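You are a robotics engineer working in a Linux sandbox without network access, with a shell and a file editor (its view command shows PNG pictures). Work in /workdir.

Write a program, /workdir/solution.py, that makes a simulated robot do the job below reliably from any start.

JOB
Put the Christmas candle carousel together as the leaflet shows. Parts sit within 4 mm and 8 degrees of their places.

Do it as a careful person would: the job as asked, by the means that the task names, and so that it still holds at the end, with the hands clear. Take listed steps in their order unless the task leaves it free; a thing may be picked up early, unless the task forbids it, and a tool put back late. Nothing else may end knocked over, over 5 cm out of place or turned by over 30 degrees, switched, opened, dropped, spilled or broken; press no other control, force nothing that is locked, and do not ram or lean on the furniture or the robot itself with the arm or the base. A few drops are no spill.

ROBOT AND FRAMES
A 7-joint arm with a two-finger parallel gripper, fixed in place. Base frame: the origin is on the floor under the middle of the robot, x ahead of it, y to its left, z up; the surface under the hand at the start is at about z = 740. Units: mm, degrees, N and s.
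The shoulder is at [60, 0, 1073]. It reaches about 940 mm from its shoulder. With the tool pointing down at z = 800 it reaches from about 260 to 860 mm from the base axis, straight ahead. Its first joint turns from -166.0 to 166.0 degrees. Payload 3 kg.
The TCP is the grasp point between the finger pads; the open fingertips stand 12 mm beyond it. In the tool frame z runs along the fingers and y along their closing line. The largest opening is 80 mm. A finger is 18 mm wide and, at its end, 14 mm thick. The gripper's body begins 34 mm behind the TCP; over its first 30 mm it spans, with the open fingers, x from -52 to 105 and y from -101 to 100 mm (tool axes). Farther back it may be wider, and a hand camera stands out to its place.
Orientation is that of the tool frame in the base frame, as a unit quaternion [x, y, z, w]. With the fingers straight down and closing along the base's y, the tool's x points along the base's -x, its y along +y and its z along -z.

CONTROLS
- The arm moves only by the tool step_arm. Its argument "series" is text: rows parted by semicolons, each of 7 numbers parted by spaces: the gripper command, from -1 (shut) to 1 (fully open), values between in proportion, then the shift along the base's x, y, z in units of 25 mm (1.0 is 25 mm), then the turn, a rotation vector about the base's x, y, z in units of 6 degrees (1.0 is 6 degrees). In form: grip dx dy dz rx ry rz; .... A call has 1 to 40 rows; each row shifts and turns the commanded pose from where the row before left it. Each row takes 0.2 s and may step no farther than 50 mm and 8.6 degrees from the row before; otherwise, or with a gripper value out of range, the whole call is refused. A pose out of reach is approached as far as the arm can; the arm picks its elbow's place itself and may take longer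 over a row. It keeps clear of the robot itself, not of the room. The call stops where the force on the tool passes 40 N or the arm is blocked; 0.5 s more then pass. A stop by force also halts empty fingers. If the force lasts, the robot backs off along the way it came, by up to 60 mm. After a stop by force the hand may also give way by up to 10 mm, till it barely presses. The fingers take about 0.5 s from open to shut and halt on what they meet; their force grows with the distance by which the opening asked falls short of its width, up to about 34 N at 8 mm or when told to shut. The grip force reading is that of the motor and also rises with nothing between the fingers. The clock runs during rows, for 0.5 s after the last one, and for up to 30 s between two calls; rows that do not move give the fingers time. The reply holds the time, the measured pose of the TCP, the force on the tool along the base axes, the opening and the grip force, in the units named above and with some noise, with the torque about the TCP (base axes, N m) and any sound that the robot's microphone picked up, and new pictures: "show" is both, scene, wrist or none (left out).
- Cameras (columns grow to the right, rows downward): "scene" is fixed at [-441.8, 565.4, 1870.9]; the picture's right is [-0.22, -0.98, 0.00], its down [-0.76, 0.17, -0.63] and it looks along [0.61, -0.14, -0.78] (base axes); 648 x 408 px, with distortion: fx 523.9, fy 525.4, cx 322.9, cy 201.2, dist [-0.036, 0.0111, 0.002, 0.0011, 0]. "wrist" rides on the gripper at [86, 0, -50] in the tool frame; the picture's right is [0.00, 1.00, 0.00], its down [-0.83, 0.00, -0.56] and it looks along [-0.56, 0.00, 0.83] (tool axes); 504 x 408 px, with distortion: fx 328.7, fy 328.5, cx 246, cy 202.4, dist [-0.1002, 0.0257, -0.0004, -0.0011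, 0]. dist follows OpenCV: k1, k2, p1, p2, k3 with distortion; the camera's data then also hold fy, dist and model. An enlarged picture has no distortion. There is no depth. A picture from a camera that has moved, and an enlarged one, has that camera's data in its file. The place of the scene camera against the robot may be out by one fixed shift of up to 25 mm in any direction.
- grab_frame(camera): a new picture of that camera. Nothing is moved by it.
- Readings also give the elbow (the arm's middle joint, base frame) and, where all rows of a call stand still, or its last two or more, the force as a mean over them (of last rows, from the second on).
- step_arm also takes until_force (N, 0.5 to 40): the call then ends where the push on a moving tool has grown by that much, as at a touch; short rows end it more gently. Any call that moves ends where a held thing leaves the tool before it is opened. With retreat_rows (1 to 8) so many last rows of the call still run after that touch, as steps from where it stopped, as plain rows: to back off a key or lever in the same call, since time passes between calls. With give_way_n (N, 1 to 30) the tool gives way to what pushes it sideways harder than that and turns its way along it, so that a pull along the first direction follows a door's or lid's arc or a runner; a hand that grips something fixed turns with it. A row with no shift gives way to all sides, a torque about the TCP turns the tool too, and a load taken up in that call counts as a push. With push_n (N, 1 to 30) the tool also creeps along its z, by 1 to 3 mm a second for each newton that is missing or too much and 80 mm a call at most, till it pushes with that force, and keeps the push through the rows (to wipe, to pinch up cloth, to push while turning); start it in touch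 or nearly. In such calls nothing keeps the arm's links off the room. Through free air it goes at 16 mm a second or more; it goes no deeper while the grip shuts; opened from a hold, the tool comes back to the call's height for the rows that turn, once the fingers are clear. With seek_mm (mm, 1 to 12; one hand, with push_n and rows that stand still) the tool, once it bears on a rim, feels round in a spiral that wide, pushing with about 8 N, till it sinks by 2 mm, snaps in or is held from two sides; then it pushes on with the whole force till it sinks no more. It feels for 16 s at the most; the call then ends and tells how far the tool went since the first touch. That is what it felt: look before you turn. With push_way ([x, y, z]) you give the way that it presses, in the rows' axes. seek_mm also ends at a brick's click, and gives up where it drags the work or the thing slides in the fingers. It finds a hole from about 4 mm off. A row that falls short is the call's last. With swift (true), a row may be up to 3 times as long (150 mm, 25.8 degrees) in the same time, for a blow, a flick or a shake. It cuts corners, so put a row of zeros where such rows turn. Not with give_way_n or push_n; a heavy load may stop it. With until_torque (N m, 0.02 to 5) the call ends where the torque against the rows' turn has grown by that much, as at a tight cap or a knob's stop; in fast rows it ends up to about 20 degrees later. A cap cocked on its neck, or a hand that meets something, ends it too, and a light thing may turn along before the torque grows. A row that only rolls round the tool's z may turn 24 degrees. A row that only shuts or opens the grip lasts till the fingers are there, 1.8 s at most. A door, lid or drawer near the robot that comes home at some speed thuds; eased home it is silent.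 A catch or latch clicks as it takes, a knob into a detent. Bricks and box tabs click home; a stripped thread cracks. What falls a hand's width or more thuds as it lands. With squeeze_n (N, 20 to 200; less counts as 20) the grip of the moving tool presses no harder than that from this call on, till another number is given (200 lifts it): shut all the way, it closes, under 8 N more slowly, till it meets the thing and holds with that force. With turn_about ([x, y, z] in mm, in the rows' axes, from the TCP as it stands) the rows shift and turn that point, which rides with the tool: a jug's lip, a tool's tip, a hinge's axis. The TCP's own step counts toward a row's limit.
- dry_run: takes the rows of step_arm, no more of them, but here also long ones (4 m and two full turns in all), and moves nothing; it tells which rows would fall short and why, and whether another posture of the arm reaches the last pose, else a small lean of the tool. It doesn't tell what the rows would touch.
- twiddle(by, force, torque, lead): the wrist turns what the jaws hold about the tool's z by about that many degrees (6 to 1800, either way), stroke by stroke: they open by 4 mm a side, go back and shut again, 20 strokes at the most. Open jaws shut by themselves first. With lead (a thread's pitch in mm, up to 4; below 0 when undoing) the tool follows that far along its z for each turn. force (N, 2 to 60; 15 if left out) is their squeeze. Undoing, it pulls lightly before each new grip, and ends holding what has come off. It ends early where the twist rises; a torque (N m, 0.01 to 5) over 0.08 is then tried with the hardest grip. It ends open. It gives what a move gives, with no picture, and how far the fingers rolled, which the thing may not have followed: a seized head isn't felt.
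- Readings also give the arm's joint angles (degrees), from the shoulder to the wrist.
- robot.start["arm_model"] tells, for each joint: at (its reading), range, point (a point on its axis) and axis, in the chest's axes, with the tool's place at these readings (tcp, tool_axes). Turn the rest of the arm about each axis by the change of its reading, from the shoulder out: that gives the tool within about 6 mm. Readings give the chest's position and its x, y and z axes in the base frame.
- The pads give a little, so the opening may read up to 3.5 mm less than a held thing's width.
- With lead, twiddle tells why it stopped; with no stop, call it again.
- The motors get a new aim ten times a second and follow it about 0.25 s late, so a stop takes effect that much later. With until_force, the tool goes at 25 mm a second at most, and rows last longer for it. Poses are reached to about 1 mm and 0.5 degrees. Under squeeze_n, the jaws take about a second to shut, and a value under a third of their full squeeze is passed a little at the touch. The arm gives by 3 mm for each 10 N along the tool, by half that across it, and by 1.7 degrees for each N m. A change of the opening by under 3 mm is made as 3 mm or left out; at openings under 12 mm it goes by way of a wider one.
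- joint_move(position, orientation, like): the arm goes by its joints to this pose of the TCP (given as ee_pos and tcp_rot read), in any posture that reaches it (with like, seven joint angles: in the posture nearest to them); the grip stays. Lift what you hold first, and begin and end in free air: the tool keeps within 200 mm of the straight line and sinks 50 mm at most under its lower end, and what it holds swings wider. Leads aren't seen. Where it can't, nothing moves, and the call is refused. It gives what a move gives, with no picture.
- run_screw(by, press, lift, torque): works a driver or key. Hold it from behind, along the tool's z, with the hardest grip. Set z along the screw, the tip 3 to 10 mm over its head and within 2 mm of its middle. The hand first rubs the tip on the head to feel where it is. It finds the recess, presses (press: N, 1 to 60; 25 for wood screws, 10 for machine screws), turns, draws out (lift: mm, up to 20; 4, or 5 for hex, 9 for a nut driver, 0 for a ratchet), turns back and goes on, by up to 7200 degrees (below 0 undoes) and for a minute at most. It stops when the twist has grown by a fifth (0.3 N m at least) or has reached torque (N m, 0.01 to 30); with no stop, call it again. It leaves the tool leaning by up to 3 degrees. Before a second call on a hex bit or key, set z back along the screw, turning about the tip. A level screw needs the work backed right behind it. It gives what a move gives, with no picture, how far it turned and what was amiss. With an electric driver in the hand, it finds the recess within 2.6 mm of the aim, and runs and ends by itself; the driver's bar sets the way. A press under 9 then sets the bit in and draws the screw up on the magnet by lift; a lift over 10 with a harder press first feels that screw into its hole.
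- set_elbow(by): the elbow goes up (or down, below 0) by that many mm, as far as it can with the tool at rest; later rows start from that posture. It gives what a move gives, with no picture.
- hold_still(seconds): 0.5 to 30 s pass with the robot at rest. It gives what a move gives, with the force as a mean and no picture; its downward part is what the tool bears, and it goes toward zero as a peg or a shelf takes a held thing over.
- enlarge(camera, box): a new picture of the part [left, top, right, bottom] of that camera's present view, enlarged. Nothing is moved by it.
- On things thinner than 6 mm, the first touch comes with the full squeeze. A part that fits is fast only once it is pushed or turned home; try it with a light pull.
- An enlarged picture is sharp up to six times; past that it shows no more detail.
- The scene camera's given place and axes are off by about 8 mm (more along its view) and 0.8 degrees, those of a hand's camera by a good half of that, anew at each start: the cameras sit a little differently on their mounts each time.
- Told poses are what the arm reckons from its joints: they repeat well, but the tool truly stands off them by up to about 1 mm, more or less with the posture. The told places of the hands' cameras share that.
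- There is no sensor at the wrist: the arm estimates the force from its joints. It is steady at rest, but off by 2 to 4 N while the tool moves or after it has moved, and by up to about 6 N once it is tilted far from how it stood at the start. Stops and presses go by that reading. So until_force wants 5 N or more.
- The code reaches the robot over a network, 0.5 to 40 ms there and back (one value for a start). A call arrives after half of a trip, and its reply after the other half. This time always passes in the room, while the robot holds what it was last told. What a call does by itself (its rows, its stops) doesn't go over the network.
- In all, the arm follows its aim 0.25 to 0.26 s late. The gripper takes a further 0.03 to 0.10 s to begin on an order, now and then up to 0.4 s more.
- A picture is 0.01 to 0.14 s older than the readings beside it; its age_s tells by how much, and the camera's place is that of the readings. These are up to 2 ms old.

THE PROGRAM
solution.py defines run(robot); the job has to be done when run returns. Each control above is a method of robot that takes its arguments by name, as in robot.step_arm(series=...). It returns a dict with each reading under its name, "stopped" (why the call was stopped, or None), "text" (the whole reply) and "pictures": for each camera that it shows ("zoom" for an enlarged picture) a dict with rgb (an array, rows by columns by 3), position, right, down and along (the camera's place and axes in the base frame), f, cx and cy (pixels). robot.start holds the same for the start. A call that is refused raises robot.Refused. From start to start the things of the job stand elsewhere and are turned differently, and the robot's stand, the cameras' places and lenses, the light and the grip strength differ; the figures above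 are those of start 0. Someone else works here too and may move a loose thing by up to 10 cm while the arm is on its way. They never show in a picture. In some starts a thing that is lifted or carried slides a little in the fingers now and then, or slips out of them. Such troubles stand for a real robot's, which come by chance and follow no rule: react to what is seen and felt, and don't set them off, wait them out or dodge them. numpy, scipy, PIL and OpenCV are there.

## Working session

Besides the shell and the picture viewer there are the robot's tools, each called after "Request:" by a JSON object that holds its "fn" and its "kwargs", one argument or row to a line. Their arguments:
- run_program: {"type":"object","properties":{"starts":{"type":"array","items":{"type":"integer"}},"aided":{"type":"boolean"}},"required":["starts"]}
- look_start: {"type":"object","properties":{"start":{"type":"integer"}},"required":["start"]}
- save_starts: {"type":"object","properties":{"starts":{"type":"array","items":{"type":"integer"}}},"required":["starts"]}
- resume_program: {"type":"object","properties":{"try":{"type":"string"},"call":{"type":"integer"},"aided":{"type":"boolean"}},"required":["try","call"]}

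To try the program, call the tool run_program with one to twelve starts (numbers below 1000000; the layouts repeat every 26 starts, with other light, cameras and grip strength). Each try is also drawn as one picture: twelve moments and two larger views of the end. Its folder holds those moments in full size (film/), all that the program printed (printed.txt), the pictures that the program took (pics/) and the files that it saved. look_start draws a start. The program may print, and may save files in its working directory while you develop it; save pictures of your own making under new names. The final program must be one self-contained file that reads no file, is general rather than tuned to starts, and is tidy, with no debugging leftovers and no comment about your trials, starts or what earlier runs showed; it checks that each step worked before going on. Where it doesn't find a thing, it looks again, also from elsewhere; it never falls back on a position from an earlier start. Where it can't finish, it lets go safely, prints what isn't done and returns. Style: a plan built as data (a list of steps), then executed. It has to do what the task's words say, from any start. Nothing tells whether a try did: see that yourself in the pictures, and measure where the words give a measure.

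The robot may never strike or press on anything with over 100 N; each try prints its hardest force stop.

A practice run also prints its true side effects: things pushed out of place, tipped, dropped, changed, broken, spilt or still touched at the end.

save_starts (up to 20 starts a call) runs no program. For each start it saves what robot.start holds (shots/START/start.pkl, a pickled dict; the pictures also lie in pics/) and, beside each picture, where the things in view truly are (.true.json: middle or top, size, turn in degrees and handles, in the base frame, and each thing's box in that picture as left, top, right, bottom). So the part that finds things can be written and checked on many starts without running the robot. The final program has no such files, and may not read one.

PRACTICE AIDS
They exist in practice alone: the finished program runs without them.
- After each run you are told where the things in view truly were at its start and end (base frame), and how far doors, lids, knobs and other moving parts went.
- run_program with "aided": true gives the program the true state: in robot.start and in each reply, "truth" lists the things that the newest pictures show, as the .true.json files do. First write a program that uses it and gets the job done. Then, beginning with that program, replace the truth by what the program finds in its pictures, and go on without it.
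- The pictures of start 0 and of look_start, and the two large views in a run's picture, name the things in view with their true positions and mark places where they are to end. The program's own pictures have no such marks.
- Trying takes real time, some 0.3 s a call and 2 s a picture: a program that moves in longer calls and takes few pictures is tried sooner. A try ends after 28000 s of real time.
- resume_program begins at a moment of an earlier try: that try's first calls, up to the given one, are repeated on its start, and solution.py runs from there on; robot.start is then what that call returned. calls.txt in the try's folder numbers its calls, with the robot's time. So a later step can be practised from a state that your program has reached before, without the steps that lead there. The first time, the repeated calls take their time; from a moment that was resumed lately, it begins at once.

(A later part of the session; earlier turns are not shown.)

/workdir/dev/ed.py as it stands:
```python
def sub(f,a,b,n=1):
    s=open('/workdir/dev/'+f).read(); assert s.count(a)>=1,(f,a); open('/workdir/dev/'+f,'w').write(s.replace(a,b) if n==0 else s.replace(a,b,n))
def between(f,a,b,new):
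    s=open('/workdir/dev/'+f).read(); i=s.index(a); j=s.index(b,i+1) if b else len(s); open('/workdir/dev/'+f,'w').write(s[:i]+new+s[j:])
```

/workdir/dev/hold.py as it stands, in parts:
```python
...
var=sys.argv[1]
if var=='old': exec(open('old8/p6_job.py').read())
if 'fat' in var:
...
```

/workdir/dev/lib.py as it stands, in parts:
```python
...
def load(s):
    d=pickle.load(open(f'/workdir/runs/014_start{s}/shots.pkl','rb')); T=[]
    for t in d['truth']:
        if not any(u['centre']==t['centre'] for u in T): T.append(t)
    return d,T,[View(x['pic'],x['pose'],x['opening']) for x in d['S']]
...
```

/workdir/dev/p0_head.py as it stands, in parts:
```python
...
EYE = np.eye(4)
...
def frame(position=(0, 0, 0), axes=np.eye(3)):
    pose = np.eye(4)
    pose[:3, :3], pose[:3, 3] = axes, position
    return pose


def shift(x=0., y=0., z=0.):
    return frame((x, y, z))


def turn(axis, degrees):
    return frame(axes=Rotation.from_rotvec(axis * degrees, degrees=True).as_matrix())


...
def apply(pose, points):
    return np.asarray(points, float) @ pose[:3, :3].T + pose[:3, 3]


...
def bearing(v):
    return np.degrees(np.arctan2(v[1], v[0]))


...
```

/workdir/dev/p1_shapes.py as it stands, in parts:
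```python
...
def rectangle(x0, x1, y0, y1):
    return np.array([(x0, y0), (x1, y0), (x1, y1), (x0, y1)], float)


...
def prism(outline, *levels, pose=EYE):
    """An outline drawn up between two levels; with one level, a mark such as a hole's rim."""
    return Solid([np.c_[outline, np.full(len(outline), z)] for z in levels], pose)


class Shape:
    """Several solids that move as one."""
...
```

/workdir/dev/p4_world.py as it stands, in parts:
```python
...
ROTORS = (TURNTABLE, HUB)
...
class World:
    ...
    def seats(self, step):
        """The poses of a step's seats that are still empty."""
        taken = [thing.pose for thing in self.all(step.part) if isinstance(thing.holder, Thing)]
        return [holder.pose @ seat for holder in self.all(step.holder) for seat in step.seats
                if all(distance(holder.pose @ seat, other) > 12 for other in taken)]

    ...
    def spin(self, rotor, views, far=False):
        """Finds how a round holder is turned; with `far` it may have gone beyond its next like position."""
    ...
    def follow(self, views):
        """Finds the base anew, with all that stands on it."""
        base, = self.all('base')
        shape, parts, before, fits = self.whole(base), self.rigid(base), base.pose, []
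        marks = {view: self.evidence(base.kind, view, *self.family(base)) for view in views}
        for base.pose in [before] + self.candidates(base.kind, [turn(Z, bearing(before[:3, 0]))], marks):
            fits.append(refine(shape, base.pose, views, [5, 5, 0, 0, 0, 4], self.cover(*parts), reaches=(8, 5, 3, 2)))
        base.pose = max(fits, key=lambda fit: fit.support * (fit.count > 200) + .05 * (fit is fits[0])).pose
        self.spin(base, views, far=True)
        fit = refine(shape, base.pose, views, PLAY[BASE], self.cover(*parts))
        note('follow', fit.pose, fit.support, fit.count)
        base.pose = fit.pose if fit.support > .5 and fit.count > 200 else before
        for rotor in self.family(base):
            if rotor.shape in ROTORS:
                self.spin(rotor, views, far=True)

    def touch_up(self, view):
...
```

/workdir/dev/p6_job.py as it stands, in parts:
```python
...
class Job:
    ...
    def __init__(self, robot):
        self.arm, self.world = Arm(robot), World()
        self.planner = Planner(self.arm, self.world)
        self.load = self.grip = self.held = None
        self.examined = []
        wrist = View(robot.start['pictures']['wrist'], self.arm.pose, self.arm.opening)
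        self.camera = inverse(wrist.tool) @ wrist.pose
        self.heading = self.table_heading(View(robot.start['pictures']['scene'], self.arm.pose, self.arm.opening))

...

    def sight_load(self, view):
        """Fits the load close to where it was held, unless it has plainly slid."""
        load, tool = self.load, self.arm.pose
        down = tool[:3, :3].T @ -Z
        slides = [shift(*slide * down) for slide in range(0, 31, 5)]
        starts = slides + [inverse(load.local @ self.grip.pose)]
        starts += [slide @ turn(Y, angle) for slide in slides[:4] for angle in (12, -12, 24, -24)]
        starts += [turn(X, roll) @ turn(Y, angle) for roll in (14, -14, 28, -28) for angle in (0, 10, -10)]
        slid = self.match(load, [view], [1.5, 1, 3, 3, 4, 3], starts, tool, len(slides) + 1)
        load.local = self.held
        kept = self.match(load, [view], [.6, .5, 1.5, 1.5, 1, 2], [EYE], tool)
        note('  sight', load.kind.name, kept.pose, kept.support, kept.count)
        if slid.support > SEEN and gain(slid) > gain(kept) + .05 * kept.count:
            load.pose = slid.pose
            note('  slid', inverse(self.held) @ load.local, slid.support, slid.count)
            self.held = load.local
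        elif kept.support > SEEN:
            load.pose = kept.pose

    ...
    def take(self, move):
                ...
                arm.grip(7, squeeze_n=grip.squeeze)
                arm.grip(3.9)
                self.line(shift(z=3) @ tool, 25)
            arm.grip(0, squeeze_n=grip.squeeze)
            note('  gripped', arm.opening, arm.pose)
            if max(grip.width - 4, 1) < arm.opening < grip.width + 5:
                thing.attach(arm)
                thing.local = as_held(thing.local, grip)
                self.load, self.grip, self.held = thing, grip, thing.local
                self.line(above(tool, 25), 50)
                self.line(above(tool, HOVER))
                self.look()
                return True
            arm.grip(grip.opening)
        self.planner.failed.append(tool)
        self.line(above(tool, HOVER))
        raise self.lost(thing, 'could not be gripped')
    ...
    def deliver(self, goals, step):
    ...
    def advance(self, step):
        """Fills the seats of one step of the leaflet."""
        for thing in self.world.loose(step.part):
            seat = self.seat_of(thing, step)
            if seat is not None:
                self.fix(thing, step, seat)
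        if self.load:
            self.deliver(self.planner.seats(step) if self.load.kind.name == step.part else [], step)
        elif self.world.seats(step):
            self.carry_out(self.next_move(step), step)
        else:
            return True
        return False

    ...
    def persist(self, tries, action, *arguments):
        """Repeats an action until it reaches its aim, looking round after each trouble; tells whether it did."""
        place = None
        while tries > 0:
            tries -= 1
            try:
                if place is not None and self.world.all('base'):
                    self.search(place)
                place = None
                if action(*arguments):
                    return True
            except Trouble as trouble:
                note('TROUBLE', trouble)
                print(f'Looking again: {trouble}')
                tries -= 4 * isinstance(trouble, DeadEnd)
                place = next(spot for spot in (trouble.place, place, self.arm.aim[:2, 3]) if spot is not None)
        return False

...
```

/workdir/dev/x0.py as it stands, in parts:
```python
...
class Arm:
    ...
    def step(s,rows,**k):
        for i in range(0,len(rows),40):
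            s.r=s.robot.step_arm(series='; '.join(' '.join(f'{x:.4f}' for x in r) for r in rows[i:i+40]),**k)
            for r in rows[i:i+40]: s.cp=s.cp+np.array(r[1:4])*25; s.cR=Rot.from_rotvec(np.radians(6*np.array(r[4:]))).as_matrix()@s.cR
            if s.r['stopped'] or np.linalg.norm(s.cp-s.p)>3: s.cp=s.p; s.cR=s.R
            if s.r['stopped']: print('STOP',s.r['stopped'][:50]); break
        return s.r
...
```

View /workdir/pics/a.png

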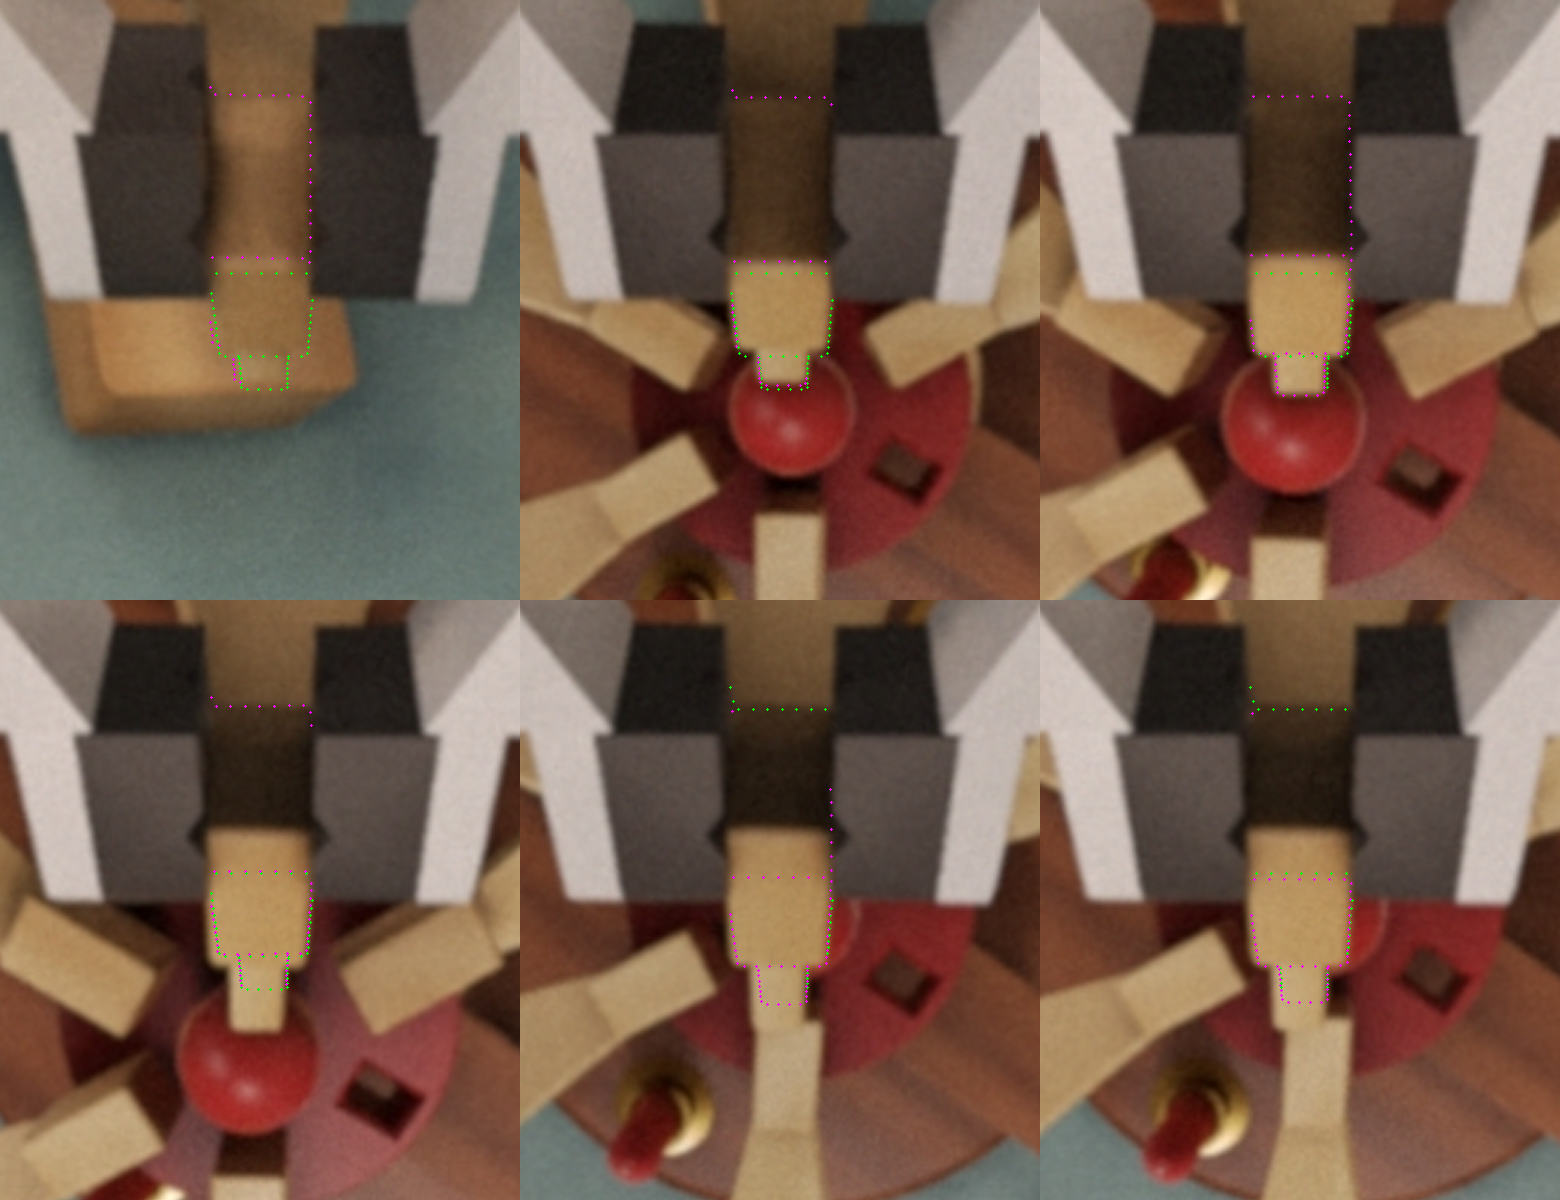

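```bash
cd /workdir/dev; grep -n "FINGER" p?_*.py; cat lib.py | head -70; sed -n 1,139p p3_arm.py
```

```text
p1_shapes.py:149:FINGER = Shape(prism(rectangle(-9, 9, 0, 14), -7, 12.5),
p2_see.py:31:        self.near = [(FINGER, tool @ turn(Z, side) @ shift(y=opening / 2)) for side in (0, 180)]
import pickle, time, sys, os
from mont import mont
_D=os.path.dirname(os.path.abspath(__file__))
for _f in ('p0_head','p1_shapes','p2_see','p3_arm','p4_world','p5_plan','p6_job'):
    if os.path.exists(f'{_D}/{_f}.py'): exec(compile(open(f'{_D}/{_f}.py').read(),f'{_D}/{_f}.py','exec'))
np.set_printoptions(precision=2,suppress=True,linewidth=200)
def draw(view,items,k=2,cover=True):
    im=cv2.resize(view.rgb,None,fx=k,fy=k,interpolation=cv2.INTER_CUBIC)
    for i,(s,p) in enumerate(items):
        P,_=view.outline(s,p,[c for j,c in enumerate(items) if j!=i] if cover else [])
        for u in view.project(apply(p,P)): cv2.circle(im,tuple(np.round((u+.5)*k-.5).astype(int)),1 if k>1.5 else 0,[(0,255,0),(255,0,255),(0,255,255),(255,255,0)][i%4],-1)
    return im
def load(s):
    d=pickle.load(open(f'/workdir/runs/014_start{s}/shots.pkl','rb')); T=[]
    for t in d['truth']:
        if not any(u['centre']==t['centre'] for u in T): T.append(t)
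    return d,T,[View(x['pic'],x['pose'],x['opening']) for x in d['S']]
SH={'carousel base':(BASE,28.3),'carousel turntable':(TURNTABLE,73.5),'wooden tree':(TREE,29),'wooden snowman':(SNOWMAN,24.5),'carousel post':(POST,52),'carousel candle':(CANDLE,35),'carousel bridge':(BRIDGE,6),'fan hub':(HUB,22.3),'fan vane':(VANE,0)}
def truth_pose(t):
    sh,h=SH[t['name']]
    if sh is not VANE: return sh,shift(*t['centre'])@turn(Z,t['yaw'])@shift(z=-h)
    a=t['tilt']; R=turn(Y,-9.2)@turn(X,-90) if a>85 else turn(Y,-6.6)@turn(X,-79.7) if a>60 else turn(X,-28) if a>15 else turn(Y,a)
    return sh,shift(*t['centre'])@turn(Z,t['yaw'])@R@shift(-37.5,0,-2.5)
NOTES=[]
def fmt(a):
    if isinstance(a,np.ndarray) and a.shape==(4,4):
        y,p,r=Rotation.from_matrix(a[:3,:3]).as_euler('ZYX',degrees=True) if abs(a[2,0])<.9999 else (bearing(a[:3,2]),90,0)
        return f'({a[0,3]:.1f} {a[1,3]:.1f} {a[2,3]:.1f}|{y:.1f} {p:.1f} {r:.1f})'
    if isinstance(a,np.ndarray): return str(np.round(a,2))
    return f'{a:.2f}' if isinstance(a,(float,np.floating)) else str(a)
def note(*a): NOTES.append(' '.join(map(fmt,a)))
def check(W,T):
    out=[]
    for t in T:
        sh,P=truth_pose(t); c=[x for x in W.things if x.shape is sh]
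        if not c: out.append(f"MISS {t['name']}"); continue
        x=min(c,key=lambda x:np.linalg.norm(x.middle-apply(P,sh.middle))); e=np.linalg.norm(x.middle-apply(P,sh.middle))
        a=min(angle_between(P,x.pose@turn(Z,k*360/x.kind.fold)) for k in range(x.kind.fold)) if x.kind.fold!=ROUND else abs(lean(P)-lean(x.pose))
        if e>2.2 or a>3: out.append(f"{x.kind.name}@{t['centre'][:2]} t{t['tilt']} e{e:.1f} a{a:.0f}")
    return out
def topview(W,hl=(),k=.6,tools=()):
    im=np.full((int(1100*k),int(1600*k),3),40,np.uint8); px=lambda p:np.c_[(950-p[:,1])*k,(1050-p[:,0])*k].astype(int)
    for t in W.things:
        for u in px(t.cloud): cv2.circle(im,tuple(u),0,(255,80,80) if t in hl else (200,200,160) if t.holder is None else (120,200,255),-1)
    for T,o in tools:
        for b in hand(o): cv2.polylines(im,[cv2.convexHull(px(apply(T,list(product(*b)))))],True,(0,255,0))
    cv2.circle(im,tuple(px(np.array([[60,0]]))[0]),int(796*k),(90,90,90)); cv2.circle(im,tuple(px(np.array([[60,0]]))[0]),5,(255,255,0))
    return im
class Run:
    def __init__(s,name):
        import glob
        s.dir=glob.glob(f'/workdir/runs/{name}')[0]; d=pickle.load(open(s.dir+'/shots.pkl','rb')); s.shots=d['shots']; s.top=d['top']; s.start=d['start']
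        for f in sorted(glob.glob(s.dir+'/shots?.pkl')): s.shots+=pickle.load(open(f,'rb'))
    def world(s,i):
        x=s.shots[i]; W=World(); W.top,W.tint,W.mount=s.top,x['tint'],x['mount']; W.things=[Thing(KINDS[n],p) for n,p,h in x['things']]
        for t,(n,p,h) in zip(W.things,x['things']):
            if isinstance(h,int): t.attach(W.things[h])
        return W
    def view(s,i,mount=None):
        x=s.shots[i]; p=dict(x['pic']); p['rgb']=cv2.imdecode(p['rgb'],1); v=View(p,x['pose'],x['opening']); v.pose=v.pose@(x['mount'] if mount is None else mount)
        return s.world(i).take_in(v) if x['tint'] is not None else v
    def job(s,i):
        class R: pass
        r=R(); r.start=dict(s.start); x=s.shots[i]; j=Job.__new__(Job); j.arm=Arm(r); j.world=s.world(i); j.planner=Planner(j.arm,j.world); j.load=j.grip=j.held=None; j.examined=[]
        j.arm.now=dict(r.start,ee_pos=x['pose'][:3,3],tcp_rot=Rotation.from_matrix(x['pose'][:3,:3]).as_quat(),opening=x['opening']); j.arm.now['joint angles']=x['joints']; j.arm.aim=x['pose']
        for t,(n,p,h) in zip(j.world.things,x['things']):
            if h=='hand': t.attach(j.arm); j.load=t; j.held=t.local
        return j
    def show(s,idx,k=1.3,cols=3,over=True):
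        mont([(draw(s.view(i),s.world(i).cover() if over else [],k))[::-1,::-1] for i in idx],cols,labels=list(idx))
# ---------------------------------------------------------------- the arm

DOWN = frame(axes=np.diag([-1., 1., -1.]))


def between(start, end, step):
    """Postures from one to another, with no joint turning by more than the step."""
    return np.linspace(start, end, int(np.abs(end - start).max() / step) + 2)


class Arm:
    """Kinematics and moves; `aim` is the pose that the tool was last told to take."""

    def __init__(self, robot):
        self.robot, self.now = robot, robot.start
        model = robot.start['arm_model']
        chest = frame(robot.start['chest position'], np.transpose(robot.start['chest axes']))
        self.zero, self.limits = np.array(model['at']), np.array(model['range']).T
        self.points, self.axes = apply(chest, model['point']), unit(model['axis'] @ chest[:3, :3].T)
        self.home = chest @ frame(model['tcp'], Rotation.from_matrix(np.transpose(model['tool_axes'])).as_matrix())
        self.shoulder = self.points[0]
        self.aim, self.jaws = self.pose, self.opening

    @property
    def pose(self):
        return frame(self.now['ee_pos'], Rotation.from_quat(self.now['tcp_rot']).as_matrix())

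    @property
    def opening(self):
        return self.now['opening']

    @property
    def joints(self):
        return np.array(self.now['joint angles'], float)

    def forward(self, joints):
        """Tool poses, and the points and axes of the joints, for rows of joint angles."""
        link = np.tile(EYE, (len(joints), 1, 1))
        points, axes = np.zeros((2, len(joints), 7, 3))
        for j, (point, axis) in enumerate(zip(self.points, self.axes)):
            points[:, j], axes[:, j] = link[:, :3, :3] @ point + link[:, :3, 3], link[:, :3, :3] @ axis
            step = np.tile(EYE, (len(joints), 1, 1))
            step[:, :3, :3] = Rotation.from_rotvec(
                np.outer(joints[:, j] - self.zero[j], axis), degrees=True).as_matrix()
            step[:, :3, 3] = point - step[:, :3, :3] @ point
            link = link @ step
        return link @ self.home, points, axes

    def solve(self, poses, seed=None, margin=8.):
        """Elbow-up joint angles for the poses, and whether each pose is reached within the joints' limits."""
        poses = np.array(poses)
        low, high = self.limits + [[margin], [-margin]]
        joints = np.tile([0., 20, 0, 115, 0, 45, 0], (len(poses), 1))
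        joints[:, 0] = bearing((poses[:, :3, 3] - 200 * poses[:, :3, 2] - self.shoulder).T)
        roll = joints[:, 0] - bearing(np.cross(poses[:, :3, 1], Z).T)
        joints[:, 6] = (roll - (low[6] + high[6]) / 2 + 180) % 360 + (low[6] + high[6]) / 2 - 180
        if seed is not None:
            joints[:] = seed
        for _ in range(40):
            tool, points, axes = self.forward(joints)
            turned = Rotation.from_matrix(poses[:, :3, :3] @ tool[:, :3, :3].transpose(0, 2, 1)).as_rotvec()
            error = np.c_[poses[:, :3, 3] - tool[:, :3, 3], 200 * turned]
            reached = np.abs(error).max(1) < .3
            if reached.all():
                break
            slopes = np.concatenate([np.cross(axes, tool[:, None, :3, 3] - points), 200 * axes], 2)
            slopes[:, 2] = 0
            step = np.degrees(np.linalg.solve(slopes @ slopes.transpose(0, 2, 1) + 100 * np.eye(7),
                                              slopes @ error[..., None])[..., 0])
            joints = np.clip(joints + step / np.maximum(1, np.abs(step).max(1, keepdims=True) / 20), low, high)
        return joints, reached

    def strain(self, joints):
        """How near the joints are to their limits and to a stretched wrist."""
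        room = np.minimum(joints - self.limits[0], self.limits[1] - joints)
        return ((np.maximum(0, 1 - room / 30) ** 2).sum(1) * 4 + np.maximum(0, 1 - joints[:, 5] / 15)
                + np.abs(joints[:, 4]) / 120 + np.abs(joints[:, 6]) / 300)

    def balls(self, joints):
        """Centres and radii of balls that enclose the wrist and the forearm."""
        _, points, axes = self.forward(joints)
        elbow, wrist, flange = points[:, 3], points[:, 5], points[:, 6]
        centres = [wrist, wrist + 75 * axes[:, 5], wrist - 75 * axes[:, 5], flange - 107 * axes[:, 6],
                   (2 * wrist + elbow) / 3, elbow]
        return np.stack(centres, 1), np.array([62, 60, 60, 75, 95, 110])

    def send(self, rows, **options):
        grip = np.clip(self.jaws / 40 - 1, -1, 1)
        for first in range(0, len(rows), 40):
            series = '; '.join(' '.join(f'{value:.4f}' for value in (grip, *row)) for row in rows[first:first + 40])
            self.now = self.robot.step_arm(series=series, **options)
            if self.now['stopped']:
                return False
        return True

    def line(self, pose, speed=150., **options):
        """Goes straight to the pose; tells whether it got there without a stop."""
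        way, turned = pose[:3, 3] - self.aim[:3, 3], rotation_between(self.aim, pose)
        count = int(max(np.linalg.norm(way) / (.2 * speed), np.linalg.norm(turned) / 7)) + 1
        free = self.send([np.r_[way / 25, turned / 6] / count] * count, **options)
        if free:
            self.aim = pose
        else:
            gone = unit(way) * ((self.pose[:3, 3] - self.aim[:3, 3]) @ unit(way))
            self.aim = shift(*gone) @ self.aim
        if distance(self.aim, self.pose) > 4 or angle_between(self.aim, self.pose) > 2:
            self.aim, free = self.pose, False
        return free

    def swing(self, joints):
        """Goes to a posture by the joints, or in short straight lines where that is refused."""
        poses = self.forward(between(self.joints, joints, 6))[0]
        try:
            self.now = self.robot.joint_move(
                position=poses[-1, :3, 3].tolist(), like=joints.tolist(),
                orientation=Rotation.from_matrix(poses[-1, :3, :3]).as_quat().tolist())
        except self.robot.Refused:
            return all(self.line(pose) for pose in poses[1:])
        arrived = not self.now['stopped'] and distance(poses[-1], self.pose) < 4
        self.aim = poses[-1] if arrived else self.pose
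        return arrived

    def seek(self):
        """Feels round for a hole while pressing lightly down, and sinks into it."""
        self.send([np.zeros(6)] * 3, push_n=8, seek_mm=3, push_way=[0, 0, -1])
        self.aim = self.pose

    def grip(self, opening, **options):
        self.jaws = opening
        self.send([np.zeros(6)], **options)

    def wait(self, seconds):
        self.now = self.robot.hold_still(seconds=seconds)

    def picture(self):
        self.wait(.5)
        return self.robot.grab_frame(camera='wrist')['pictures']['wrist']
```

```bash
cd /workdir/dev; cat p5_plan.py
```

```text
# ---------------------------------------------------------------- room to move

# Boxes that enclose the hand behind the fingers: x, y and z ranges in the tool's frame.
BODY = [(-20, 20, -101, 101, -48, -34), (-25, 25, -101, 101, -75, -48), (-31, 31, -101, 101, -112, -75),
        (-52, -18, -18, 18, -81, -44), (74, 109, -13, 13, -83, -52), (20, 80, -5, 5, -97, -68),
        (-44, 44, -44, 44, -170, -108), (-25, 25, -87, -44, -150, -112)]
WANTED_GAPS = np.array([4.] * 4 + [12.] * len(BODY))
HOVER = 70.


def hand(opening):
    side = opening / 2
    finger = [(-9, 9, side, side + 14, -7, 12), (-11, 11, side + 2, side + 25, -34, -7)]
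    return np.reshape(finger + [(a, b, -d, -c, e, f) for a, b, c, d, e, f in finger] + BODY, (-1, 3, 2))


def heights(tool, boxes):
    return tool[2, 3] - TABLE + (boxes * tool[2, :3, None]).min(2).sum(1)


def above(tool, height):
    """The pose drawn back as steeply upward as the plane of the fingers allows."""
    return shift(*height * unit(Z - tool[2, 1] * tool[:3, 1])) @ tool


class Room:
    """Things as obstacles for the hand, its load and the arm."""

    def __init__(self, arm, things):
        self.arm, self.points = arm, np.vstack([np.zeros(3)] + [thing.cloud for thing in things])
        self.tree = cKDTree(self.points)

    def hand_gaps(self, tool, boxes, within):
        points = apply(inverse(tool), self.points[((self.points - tool[:3, 3]) ** 2).sum(1) < (190 + within) ** 2])
        low, high = boxes[..., 0], boxes[..., 1]
        points = points[((points > low.min(0) - within) & (points < high.max(0) + within)).all(1), None]
        gaps = np.linalg.norm(np.maximum(np.maximum(low - points, points - high), 0), axis=2)
        return np.minimum(gaps.min(0, initial=within), heights(tool, boxes))

    def arm_gaps(self, joints):
        centres, radii = self.arm.balls(joints)
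        return (np.minimum(self.tree.query(centres)[0], centres[..., 2] - TABLE) - radii).min(1)

    def gap(self, points):
        return self.tree.query(points, distance_upper_bound=100)[0].min(initial=100)

    def costs(self, tools, opening, strict=1.):
        """How awkward it is to come down to each pose: infinite where there is no reach or no room.

        `strict` scales the margins, so that a plan survives small changes while it is carried out.
        """
        tools, boxes, costs = np.reshape(tools, (-1, 4, 4)), hand(opening), np.full(len(tools), np.inf)
        least, margin = strict / 4, 8 * strict
        some = np.flatnonzero([(heights(tool, boxes) >= least * WANTED_GAPS).all() for tool in tools])
        if not len(some):
            return costs
        joints, reached = self.arm.solve(tools[some], margin=margin)
        reached &= self.arm.solve([above(tool, HOVER) for tool in tools[some]], joints, margin)[1]
        costs[some] = np.where(reached & (self.arm_gaps(joints) > 5 * strict), self.arm.strain(joints), np.inf)
        for i in np.flatnonzero(costs < np.inf):
            shares = np.ones(len(boxes))
            for height in (0, 12, 25, 45, 70, 110, 160, 220):
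                shares = np.minimum(shares, self.hand_gaps(above(tools[i], height), boxes, 12) / WANTED_GAPS)
                if shares.min() < least:
                    break
            costs[i] += (1 / shares - 1).sum() if shares.min() >= least else np.inf
        return costs

    def passable(self, path, opening, load):
        """Whether a path of joint angles keeps well clear; `load` holds points in the tool's frame."""
        boxes = hand(opening)
        return self.arm_gaps(path).min() > 15 and all(
            self.hand_gaps(tool, boxes, 25).min() >= 25 and self.gap(apply(tool, load)) > 25
            and apply(tool, load)[:, 2].min() > TABLE + 45 for tool in self.arm.forward(path)[0])


# ---------------------------------------------------------------- grips

# `pose` is the tool's pose in the frame of the part.
Grip = namedtuple('Grip', 'pose width opening squeeze cost')

# Heights and widths of the places where each round part can be held; the first is the best for fitting it.
STEMS = {'turntable': [(125, 8), (95, 8), (65, 8)], 'snowman': [(38, 21), (27, 21), (10, 26.5)],
         'tree': [(31, 24), (14, 29)], 'candle': [(48, 14), (32, 14), (14, 14), (7, 14), (55, 14)],
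         'post': [(86, 19), (50, 18.6), (12, 22), (99, 8)], 'hub': [(15, 58)]}
TILTS = (0, 12, -12, 24, -24, 36, -36, 46, -46, 56)


def downward(x, y, z, yaw, tilt):
    return shift(x, y, z) @ turn(Z, yaw) @ DOWN @ turn(Y, tilt)


def tip_depth(tilt):
    """How far the fingertips' lowest corner lies below the TCP."""
    return 12 * np.cos(np.radians(tilt)) + 9 * abs(np.sin(np.radians(tilt)))


def fitting_grips(kind):
    """Grips from the part's top, with which it can be put in its seat."""
    if kind.shape is VANE:
        return [Grip(downward(2, 0, 12 + tip_depth(tilt), yaw, tilt), 9.4, 18, 34, abs(tilt) / 6)
                for tilt in TILTS[:5] for yaw in (0, 180)]
    if kind.shape is BRIDGE:
        return [Grip(downward(34, 0, 2 + tip_depth(tilt), 0, tilt), 28, 44, 34, abs(tilt) / 12)
                for tilt in TILTS if tilt > -20]
    height, width = STEMS[kind.name][0]
    ways = [(tilt, 0) for tilt in TILTS] + [(tilt, 6 * np.sign(tilt)) for tilt in TILTS if abs(tilt) > 30]
    return [Grip(turn(Z, yaw) @ downward(short, 0, max(height, 2 + tip_depth(tilt)), 0, tilt),
                 width, width + 15 - abs(short), 34, abs(tilt) / 15 + abs(short) / 2)
            for tilt, short in ways for yaw in range(0, 360 // kind.fold, 15)]


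# Other places by which a vane can be pinched: closing axis, middle and width in its frame, and an added cost.
BLADE_FRAME = shift(z=10) @ turn(X, BLADE_PITCH)
ENDS = [(Z, (1, 0, 2), 32, 0)]
OTHER_PINCHES = [
    (Y, (2, 0, 14), 9.4, 2), (X, (2, -2.5, 16), 18, 3), (X, (0, 0, -9), 8.8, 3), (X, (0, -1.5, -12), 8.8, 4),
    *((BLADE_FRAME[:3, 2], apply(BLADE_FRAME, (x, side * x / 7, 0)), 2.4, 4) for x in (45, 65) for side in (-1, 1))]


def pinches(thing, places):
    """Grips of a thing as it lies: square to each place, or more upright so that the fingers clear the table."""
    grips, edges = [], apply(thing.pose, thing.shape.edges[:, :3])
    floor = edges[:, 2].min() - TABLE if edges[:, 2].min() > TABLE + 12 else 0
    for axis, point, width, cost in places:
        closing, anchor = thing.pose[:3, :3] @ axis, apply(thing.pose, point)
        slope = np.degrees(np.arcsin(np.clip(closing[2], -1, 1)))
        rolls = {np.sign(slope) * max(abs(slope) - skew, 0) for skew in (0, 15, 32)}
        offsets = product(range(-6, 7, 2), (6, 8)) if axis is X else [(0, 6), (0, 9)]
        for roll, side, tilt, (aside, depth) in product([r for r in rolls if abs(r) < 35], (0, 180), TILTS, offsets):
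            skew = abs(slope - roll)
            opening = min(80, width + (14 if skew > 5 or width > 20 else 11))
            tool = (shift(*anchor) @ turn(Z, bearing(closing) - 90) @ turn(X, roll) @ downward(0, 0, 0, side, tilt)
                    @ shift(np.clip(tilt / 5, -4, 4) + aside, 0, -depth))
            tool = above(tool, max(0, floor + 1.5 - heights(tool, hand(opening)[:4]).min()))
            x, _, z = apply(inverse(tool), anchor)
            points = apply(inverse(tool), edges)
            pinched = edges[(np.abs(points[:, 0]) < 10) & (points[:, 2] < 13)] @ closing
            if abs(x) < 7.5 and z < 10.5 and pinched.size and np.ptp(pinched) < width + 1.5:
                grips.append(Grip(inverse(thing.pose) @ tool, width, opening, 20 if thing.shape is VANE else 34,
                                  cost + abs(tilt) / 12 + skew / 6 + abs(aside) / 4 + (depth - 6) / 3))
    return grips


def as_held(pose, grip):
    """A part's pose in the tool's frame once the pads have centred it, and straightened a blade."""
    pose = shift(y=-(pose @ grip.pose)[1, 3]) @ pose
    if grip.width > 3:
        return pose
    normal = (pose @ BLADE_FRAME)[:3, 2]
    way = np.cross(normal, Y) * np.sign(normal[1])
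    pose = shift(z=6) @ turn(unit(way), np.degrees(np.arcsin(np.linalg.norm(way)))) @ shift(z=-6) @ pose
    return shift(y=-(pose @ BLADE_FRAME)[1, 3]) @ pose


def tipping_axis(thing):
    """The level axis, in a thing's frame, about which it leans."""
    return unit(np.cross(thing.pose[2, :3], Z))


def tipped(thing, angle):
    """The thing's resting pose if it leaned the same way as it does, but by this angle."""
    return resting(thing.shape, turn(tipping_axis(thing), angle))


def all_pinches(thing):
    if thing.shape is VANE:
        return pinches(thing, ENDS + OTHER_PINCHES)
    if thing.shape is BRIDGE:
        edge = 7 * np.sign(thing.pose[2, 1])
        return pinches(thing, [place for x in (0, 34, -34, 60, -60)
                               for place in ((Z, (x, edge, 6), 12, abs(x) / 30), (Y, (x, 0, 6), 28, abs(x) / 30))])
    axis, length = tipping_axis(thing), 2 * thing.shape.middle[2]
    places = [(axis, (0, 0, height), width, k) for k, (height, width) in enumerate(STEMS[thing.kind.name])]
    return pinches(thing, places + [(Z, thing.shape.middle, length, 12)] * int(length < 72))


def all_grips(thing):
    if lean(thing.pose) < 3 and thing.shape is not VANE:
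        return fitting_grips(thing.kind)
    return all_pinches(thing) + (fitting_grips(thing.kind) if lean(thing.pose) < 40 else [])


def direct_grips(thing):
    """Grips with which a part can go from where it lies to its seat."""
    if lean(thing.pose) < 40:
        return fitting_grips(thing.kind)
    return all_pinches(thing) if thing.kind.name in STEMS else []


# ---------------------------------------------------------------- choosing the next move

# A goal is a pose in which a part is let go, and the one in which it then rests; only a seat has a holder.
Goal = namedtuple('Goal', 'pose lands holder cost')
Move = namedtuple('Move', 'cost thing spin grip goals')

BLADE_EDGE = apply(BLADE_FRAME, [(*corner, -1.2) for corner in BLADE[:2]])
ON_EDGE = (shift(*BLADE_EDGE[0]) @ turn(unit(BLADE_EDGE[1] - BLADE_EDGE[0]), BLADE_PITCH - 90)
           @ shift(*-BLADE_EDGE[0]))
# Places round the vane rack where a blade can lie flat on it with its block hanging over.
LEDGES = [turn(Z, side) @ shift(x, y, RACK_TOP) @ turn(Z, yaw) @ BLADE_FLAT for side in (0, 180)
          for x, y, yaw in [(-171, 0, -7)] + [(x, -41.5, yaw) for x in range(-125, 126, 25) for yaw in (83, 93)]]
# A vane that lies rolled by between two angles: the rolls in which it may be let go, the one in which it then
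# comes to rest, and the cost of what is left to do, unless it is only to be taken by its ends.
VANE_TIPS = [(120, 215, (-112, -118, -124), -90, 0), (40, 120, (0, 6, 12), -40, 4), (40, 120, (145, 135), 152, 12)]


class Planner:
    """Finds the easiest way to take a part and to put it down again."""

    def __init__(self, arm, world):
        self.arm, self.world, self.failed = arm, world, []

    def room(self, *leave, finished=False):
        """The known things as obstacles; `finished` adds the carousel as it is going to stand."""
        things = [thing for thing in self.world.things if thing not in leave]
        if finished:
            poses = {'base': self.world.all('base')[0].pose}
            for step in PLAN:
                things += [Thing(KINDS[step.part], poses[step.holder] @ seat) for seat in step.seats]
                poses[step.part] = things[-1].pose
        return Room(self.arm, things)

    def seats(self, step):
        return [Goal(shift(z=step.short) @ seat @ spin, seat @ spin, self.world.all(step.holder)[0], 0)
                for seat in self.world.seats(step) for spin in spins(KINDS[step.part])]

    @staticmethod
    def goal_costs(room, goals, grip, strict=1.):
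        tools = [goal.pose @ grip.pose for goal in goals]
        return room.costs(tools, grip.width + 7, strict) + [goal.cost for goal in goals]

    def moves(self, thing, grips, goals):
        """The best move of the thing to one of the goals, as a list that is empty if there is none."""
        if not grips or not goals:
            return []
        turns = spins(thing.kind) if lean(thing.pose) < 40 else [EYE]
        ways = list(product(grips, turns))
        tools = np.array([thing.pose @ spin @ grip.pose for grip, spin in ways])
        takes = np.array([grip.cost for grip, _ in ways], float)
        for failed in self.failed:
            takes += [8 * (distance(tool, failed) < 8 and angle_between(tool, failed) < 20) for tool in tools]
        here, there = self.room(), self.room(thing)
        for opening in {grip.opening for grip in grips}:
            some = [i for i, (grip, _) in enumerate(ways) if grip.opening == opening]
            takes[some] += here.costs(tools[some], opening)
        takes = takes.reshape(len(grips), -1)
        best = Move(np.inf, *[None] * 4)
        for i in np.argsort(takes.min(1)):
            hopeful = [goal for goal in goals if takes[i].min() + goal.cost < best.cost]
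            if hopeful:
                cost = takes[i].min() + self.goal_costs(there, hopeful, grips[i]).min()
                if cost < best.cost:
                    best = Move(cost, thing, turns[takes[i].argmin()], grips[i], goals)
        return [best] if best.thing else []

    def ledges(self, vane, seats, release):
        """Goals from which a vane comes to lie on the flat of its blade, where it can be taken for a seat."""
        racks, room = self.world.all('vane rack'), self.room(vane)
        others = self.room(vane, *racks)
        flats = [rack.pose @ ledge for rack in racks for ledge in LEDGES
                 if others.gap(apply(rack.pose @ ledge, VANE.cloud)) > 12]
        costs = np.min([room.costs([flat @ grip.pose for flat in flats], grip.opening) + grip.cost
                        + self.goal_costs(room, seats, grip).min(initial=np.inf if seats else 0)
                        for grip in fitting_grips(vane.kind)[:6]], 0)
        return [Goal(shift(z=.7) @ flat @ release, flat, None, cost)
                for flat, cost in zip(flats, costs) if cost < np.inf]

    @staticmethod
    def ease(room, thing):
        """The cost of the easiest grip with which the thing can go on toward its seat."""
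        grips = fitting_grips(thing.kind) if lean(thing.pose) < 40 else pinches(thing, ENDS)
        return min((room.costs([thing.pose @ spin @ grip.pose for spin in spins(thing.kind)], grip.opening).min()
                    + grip.cost for grip in grips if grip.cost < 2.5), default=np.inf)

    def clearings(self, thing, rest, step):
        """Poses of a thing in the widest clearings near it, turned in steps of so many degrees."""
        room = self.room(thing, finished=True)
        spots = GRID[::8, ::8][shrink(self.world.top, 20)[::8, ::8] > 0]
        spots = spots[np.abs(np.linalg.norm(spots - self.arm.shoulder[:2], axis=1) - 550) < 170]
        merits = (np.minimum(cKDTree(room.points[:, :2]).query(spots)[0], 110)
                  - np.linalg.norm(spots - thing.middle[:2], axis=1) / 15)
        poses = [on_table(*spot, yaw) @ shift(*-apply(rest, thing.shape.middle)[:2]) @ rest
                 for spot, yaw in product(spots[np.argsort(-merits)[:4]], range(0, 360, step))]
        return [pose for pose in poses if room.gap(apply(pose, thing.shape.cloud)) > 25]

    def free_spots(self, thing):
        """Goals on the bare table where the thing is easy to take again.

        A thing that has fallen over need only be turned so far that it tips the rest of the way.
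        """
        room, goals = self.room(thing, finished=True), []
        tips = [(thing.kind.rests[0], [], 0)]
        if thing.shape is VANE:
            roll = np.degrees(np.arctan2(*thing.pose[2, 1:3])) % 360
            tips += [(lying_vane(lands), [*map(lying_vane, releases)], cost)
                     for low, high, releases, lands, cost in VANE_TIPS if low < roll <= high]
        else:
            angles = [angle for angle in range(thing.kind.steady, 10, -10) if angle < lean(thing.pose) - 20]
            tips += [(thing.kind.rests[0], [tipped(thing, angle) for angle in angles[::-1]], 0)]
        for rest, leans, extra in tips:
            releases = [(shift(z=height) @ pose, 1 + k + height / 4) for k, pose in enumerate(leans)
                        for height in (.3, 8, 16, 24)] or [(shift(z=.3) @ rest, 0)]
            for pose in self.clearings(thing, rest, 30):
                ease = extra or self.ease(room, Thing(thing.kind, pose))
                goals += [Goal(pose @ inverse(rest) @ release, pose, None, ease + cost) for release, cost in releases]
        return [goal for goal in goals if goal.cost < np.inf]

    def lying_spots(self, thing):
        """Goals where a fallen part lies free, with its top toward the robot, so that it can be stood up."""
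        falls = thing.kind.falls if lean(thing.pose) > 40 else []
        poses = [pose for fall in falls for pose in self.clearings(thing, tipped(thing, lean(fall)), 30)
                 if unit(pose[:2, 2]) @ unit(self.arm.shoulder[:2] - pose[:2, 3]) > .7]
        return [Goal(shift(z=height) @ pose, pose, None, height) for pose in poses for height in (.3, 5)]

    def any_spots(self, thing):
        """Goals on the bare table for a thing that leans as it does now, best a quarter turn on."""
        return [Goal(shift(z=height) @ pose, pose, None, height + abs(angle_between(pose, thing.pose) - 90) / 15)
                for pose in self.clearings(thing, resting(thing.shape, frame(axes=thing.pose[:3, :3])), 45)
                for height in (0, 8, 20, 40)]

    def moves_to_ledge(self, thing, seats):
        """Moves that turn a vane from its side onto the flat of its blade."""
        if thing.shape is not VANE or thing.pose[2, 1] > -.85:
            return []
        return self.moves(thing, pinches(thing, ENDS), self.ledges(thing, seats, ON_EDGE))

    def moves_aside(self, thing):
        """Moves that put a thing where it is easier to take."""
        if thing.shape is VANE and lean(thing.pose) < 55:
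            return self.moves(thing, all_grips(thing), self.ledges(thing, [], EYE))
        return (self.moves(thing, all_grips(thing), self.free_spots(thing))
                or self.moves(thing, all_grips(thing), self.lying_spots(thing)))

    def neighbours(self, things):
        """The loose parts that stand close to any of these things."""
        return [other for step in PLAN for other in self.world.loose(step.part) if other not in things
                and any(np.linalg.norm(other.middle - thing.middle) < 130 for thing in things)]

    def boxed_in(self):
        """The loose parts that will be hard to take once the carousel stands."""
        now, then = self.room(), self.room(finished=True)
        return [thing for thing in self.world.loose('bridge') + self.world.loose('vane')
                if self.ease(then, thing) >= self.ease(now, thing) + 3]

    def next_move(self, step):
        """A move to a seat, or else one that makes such a move possible, or None; hard parts go first."""
        loose, seats = self.world.loose(step.part), self.seats(step)
        loose = [thing for thing in loose if any(distance(thing.pose, seat.lands) < 25 for seat in seats)] or loose
        hard = [thing for thing in self.boxed_in() if thing in loose] if len(loose) > 1 else []
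        ways = (lambda thing: self.moves(thing, direct_grips(thing), seats),
                lambda thing: self.moves_to_ledge(thing, seats),
                self.moves_aside,
                lambda thing: self.moves(thing, all_grips(thing), self.any_spots(thing)))
        for things, way in [*product((hard, loose), ways), (self.neighbours(loose), self.moves_aside)]:
            moves = [move for thing in things for move in way(thing)]
            if moves:
                return min(moves, key=lambda move: move.cost)
        return None
```

```bash
cd /workdir/dev; python3 - <<'E'
from ed import *
sub('p1_shapes.py',"FINGER = Shape(prism(rectangle(-9, 9, 0, 14), -7, 12.5),","# The pad is drawn a little too thick, so that its own edges are not taken for those of its load.\nFINGER = Shape(prism(rectangle(-9, 9, -1, 14), -7, 12.5),")
sub('p6_job.py',"""    def sight_load(self, view):""","""    def pinched(self, pose):
        \"\"\"Whether the load would still touch the pads if it had this pose in the tool's frame.\"\"\"
        x, y, z = np.abs(apply(pose, self.load.shape.cloud) - (0, 0, 2.5)).T
        return ((x < 10) & (z < 11) & (y > self.arm.opening / 2 - 2)).any()

    def sight_load(self, view):""")
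sub('p6_job.py',"""        slides = [shift(*slide * down) for slide in range(0, 31, 5)]
""","""        slides = [shift(*slide * down) for slide in range(5, 31, 5)]
        slides = [EYE] + [slide for slide in slides if self.pinched(slide @ load.local)]
""")
E
python3 r143.py | cut -c1-420; (timeout 570 python3 hold.py new > h_fat.txt 2>&1; cat h_fat.txt)
```

```text
(740.7 36.0 754.9|122.6 -1.0 -28.7) 0.7103979897421443 (2.0 0.0 26.6|180.0 -24.0 180.0)
717 None local (2.0 0.0 26.6|180.0 -24.0 180.0) world (713.1 17.9 817.0|122.6 0.1 -27.9) ['  sight vane (712.5 18.0 817.3|122.8 -0.3 -27.6) 0.28 47']
724 True local (1.5 -0.0 25.7|179.9 -23.9 -179.8) world (433.5 398.2 958.0|74.9 24.1 2.0) ['  sight vane (433.5 398.2 958.0|74.9 24.1 2.0) 0.69 45', '  sight hub (430.8 385.0 884.8|73.5 -1.2 -2.4) 0.63 983']
727 True local (1.6 -0.2 24.0|179.7 -20.4 -179.3) world (433.2 395.4 939.3|76.8 32.0 1.8) ['  sight vane (433.3 395.0 936.3|76.6 28.3 1.4) 0.45 40', '  slid (-1.1 0.4 2.8|0.1 3.6 0.6) 0.68 47', '  sight hub (429.3 381.7 884.7|74.5 -2.3 -2.1) 0.66 1041']
731 False local (1.3 -0.2 21.5|180.0 -8.1 -178.9) world (429.9 388.7 940.8|77.9 42.9 3.0) ['  sight vane (430.3 389.8 935.4|77.6 30.8 2.1) 0.39 41', '  slid (-4.2 0.2 3.2|-0.3 12.2 0.4) 0.56 49', '  sight hub (428.5 381.4 884.7|73.9 -3.4 -1.8) 0.23 961']
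748 True local (1.3 -0.1 21.4|179.9 -8.0 -178.9) world (427.2 385.2 966.7|76.9 44.9 0.9) ['  sight vane (427.2 385.2 966.7|76.9 44.9 0.9) 0.66 49', '  sight hub (430.6 384.5 884.8|73.5 -1.1 -2.0) 0.67 670']
764 True local (1.3 -0.1 21.4|179.7 -8.2 -178.9) world (427.0 384.7 966.2|77.5 44.6 2.6) ['  sight vane (427.0 384.7 966.2|77.5 44.6 2.6) 0.63 49', '  sight hub (430.8 384.4 884.8|73.5 -1.1 -2.0) 0.66 697']
new bridge same 4/4 slide 3/4 pivot 3/4
new candle same 16/16 slide 14/16 pivot 7/16
new hub same 5/5 slide 5/5 pivot 5/5
new post same 16/16 slide 16/16 pivot 13/16
new snowman same 4/4 slide 3/4 pivot 4/4
new tree same 9/9 slide 9/9 pivot 9/9
new turntable same 8/8 slide 8/8 pivot 6/8
new vane32 same 18/18 slide 18/18 pivot 18/18
new vane9 same 94/94 slide 91/94 pivot 90/94
new vanex same 19/19 slide 16/19 pivot 14/19
[]
```

```bash
cd /workdir/dev; sed -n 75,119p p0_head.py; python3 - <<'E'
from ed import *
sub('p4_world.py',"""            if rotor.shape in ROTORS:
                self.spin(rotor, views, far=True)""","""            if rotor.shape in ROTORS:
                rotor.local = shift(z=rotor.local[2, 3]) @ turn(Z, bearing(rotor.local[:3, 0]))
                self.spin(rotor, views, far=True)""")
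sub('p4_world.py','"""Finds the base anew, with all that stands on it."""','"""Finds the base anew, with all that stands on it, and puts what turns back on its axis."""')
sub('p6_job.py',"        self.examined = []\n","        self.examined, self.setbacks = [], 0\n")
sub('p6_job.py',"self.load, self.grip, self.held = thing, grip, thing.local","self.load, self.grip, self.held, self.setbacks = thing, grip, thing.local, 0")
sub('p6_job.py','"""Fills the seats of one step of the leaflet."""','"""Fills the seats of one step of the leaflet; a part that keeps giving trouble is put down and taken anew."""')
sub('p6_job.py',"""            self.deliver(self.planner.seats(step) if self.load.kind.name == step.part else [], step)""","""            hopeful = self.load.kind.name == step.part and self.setbacks < 4
            self.deliver(self.planner.seats(step) if hopeful else [], step)""")
sub('p6_job.py',"""                tries -= 4 * isinstance(trouble, DeadEnd)
""","""                self.setbacks += 1
                tries -= 4 * isinstance(trouble, DeadEnd)
""")
E
cat build.py; cat hook.py | head -60
```

```text
def angle_between(a, b):
    return np.linalg.norm(rotation_between(a, b))


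def distance(a, b):
    return np.linalg.norm(a[:3, 3] - b[:3, 3])


def bearing(v):
    return np.degrees(np.arctan2(v[1], v[0]))


def lean(pose):
    """The angle between a pose's z axis and the vertical."""
    return np.degrees(np.arccos(np.clip(pose[2, 2], -1, 1)))


def on_table(x, y, yaw=0.):
    return shift(x, y, TABLE) @ turn(Z, yaw)


# ---------------------------------------------------------------- the steps of the leaflet

def around(radius, height, *angles):
    return [turn(Z, angle) @ shift(radius, 0, height) for angle in angles]


# The base stays where it stands. `seats` are in the holder's frame; a part goes into its seat by `depth` and is let
# go `short` of that.
Step = namedtuple('Step', 'part holder seats depth short', defaults=(.5,))
PLAN = [
    Step('turntable', 'base', [shift(z=24)], 33),
    Step('snowman', 'turntable', around(34, 8, 300), 10),
    Step('tree', 'turntable', around(34, 8, 60, 180), 10),
    Step('candle', 'base', around(78, 23.5, 90, 270), 15),
    Step('post', 'base', around(74, 21, 0, 180), 15),
    Step('bridge', 'base', [shift(z=110.5)], 60),
    Step('hub', 'base', [shift(z=144.8)], 27),
    Step('vane', 'hub', around(21.3, 17.8, *range(0, 360, 60)), 14, 8)]
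# A fitted vane hangs by the play of its slot.
DROOP = turn(Y, 2.6)


import sys,re
src=''.join(open(f'/workdir/dev/{f}.py').read() for f in ('p0_head','p1_shapes','p2_see','p3_arm','p4_world','p5_plan','p6_job'))
if len(sys.argv)>1: src=re.sub(r'(?m)^ *(if [^\n]*: )?note\(.*\n','',src)
else: src+='\n\n'+open('/workdir/dev/hook.py').read()
open('/workdir/solution.py','w').write(src); compile(src,'solution.py','exec'); print(len(src.split('\n')),'lines')
# ---- development hooks
import pickle, time, traceback
np.set_printoptions(precision=2, suppress=True, linewidth=200)
OUT = []; LOG = []; SHOTS = []; CTX = {}
def fmt(a):
    if isinstance(a,np.ndarray) and a.shape==(4,4):
        y,p,r=Rotation.from_matrix(a[:3,:3]).as_euler('ZYX',degrees=True) if abs(a[2,0])<.9999 else (bearing(a[:3,2]),90,0)
        return f'({a[0,3]:.1f} {a[1,3]:.1f} {a[2,3]:.1f}|{y:.1f} {p:.1f} {r:.1f})'
    if isinstance(a,np.ndarray): return str(np.round(a,1))
    return f'{a:.2f}' if isinstance(a,(float,np.floating)) else str(a)
def note(*a): LOG.append(f"{CTX.get('calls',0):4d} "+' '.join(map(fmt,a)))
RNG=np.random.default_rng(); MOST=6
DROPS={}
class Spy:
    def __init__(s,r): s.r=r; s.start=r.start; s.Refused=r.Refused
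    def __getattr__(s,k):
        f=getattr(s.r,k)
        def g(**kw):
            job=CTX.get('job'); held=job.load if job else None
            if held is not CTX.get('held'):
                CTX['held']=held; CTX['fuse']=RNG.integers(1,9) if held and RNG.random()<DROPS.get(held.kind.name,0) and CTX.get('drops',0)<MOST else 0
            if held and CTX['fuse'] and k!='grab_frame':
                CTX['fuse']-=1
                if not CTX['fuse']:
                    CTX['drops']=CTX.get('drops',0)+1; CTX['calls']+=2
                    note('DROP',held.kind.name,held.pose)
                    s.r.step_arm(series=f'{min(1,(job.arm.opening+9)/40-1):.3f} 0 0 0 0 0 0'); s.r.step_arm(series='-1 0 0 0 0 0 0')
            CTX['calls']=CTX.get('calls',0)+1
            try: out=f(**kw)
            except s.Refused as e: note('REFUSED',k,str(e)[:200]); raise
            if out.get('stopped') and not kw.get('until_force'): note('STOP',k,out['stopped'],np.array(out['ee_pos']))
            elif out.get('stopped'): note('  stop',out['stopped'][8:18],np.array(out['ft_force']),np.array(out['ee_pos']))
            for line in out.get('text','').split('\n'):
                if 'sound' in line.lower() or 'heard' in line.lower(): note('SOUND',line[:150])
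            if k=='grab_frame': CTX['truth']=out.get('truth'); CTX['pic']=out['pictures'][kw['camera']]
            return out
        return g
_look=Job.look
def look(self):
    try: return _look(self)
    finally:
        p=dict(CTX['pic']); p['rgb']=cv2.imencode('.png',p['rgb'])[1]
        th=self.world.things
        SHOTS.append(dict(call=CTX['calls'],pic=p,pose=self.arm.pose,opening=self.arm.opening,joints=self.arm.joints,mount=self.world.mount,tint=self.world.tint,truth=CTX['truth'],
            things=[(t.kind.name,t.pose,'hand' if t.holder is self.arm else th.index(t.holder) if t.holder in th else None) for t in th]))
        note(f'  look #{len(SHOTS)-1}')
Job.look=look
_init=Job.__init__
def init(self,robot): _init(self,robot); CTX['job']=self
Job.__init__=init
_run=run
def run(robot):
    t=time.process_time(); t0=time.time()
    global print
    say=print; print=lambda *a: OUT.append(' '.join(map(str,a)))
    try: _run(Spy(robot))
    except Exception: OUT.append(traceback.format_exc()[-350:])
    print=say
    note('END cpu',time.process_time()-t,'wall',time.time()-t0)
    open('log.txt','w').write('\n'.join(LOG)+'\n')
```

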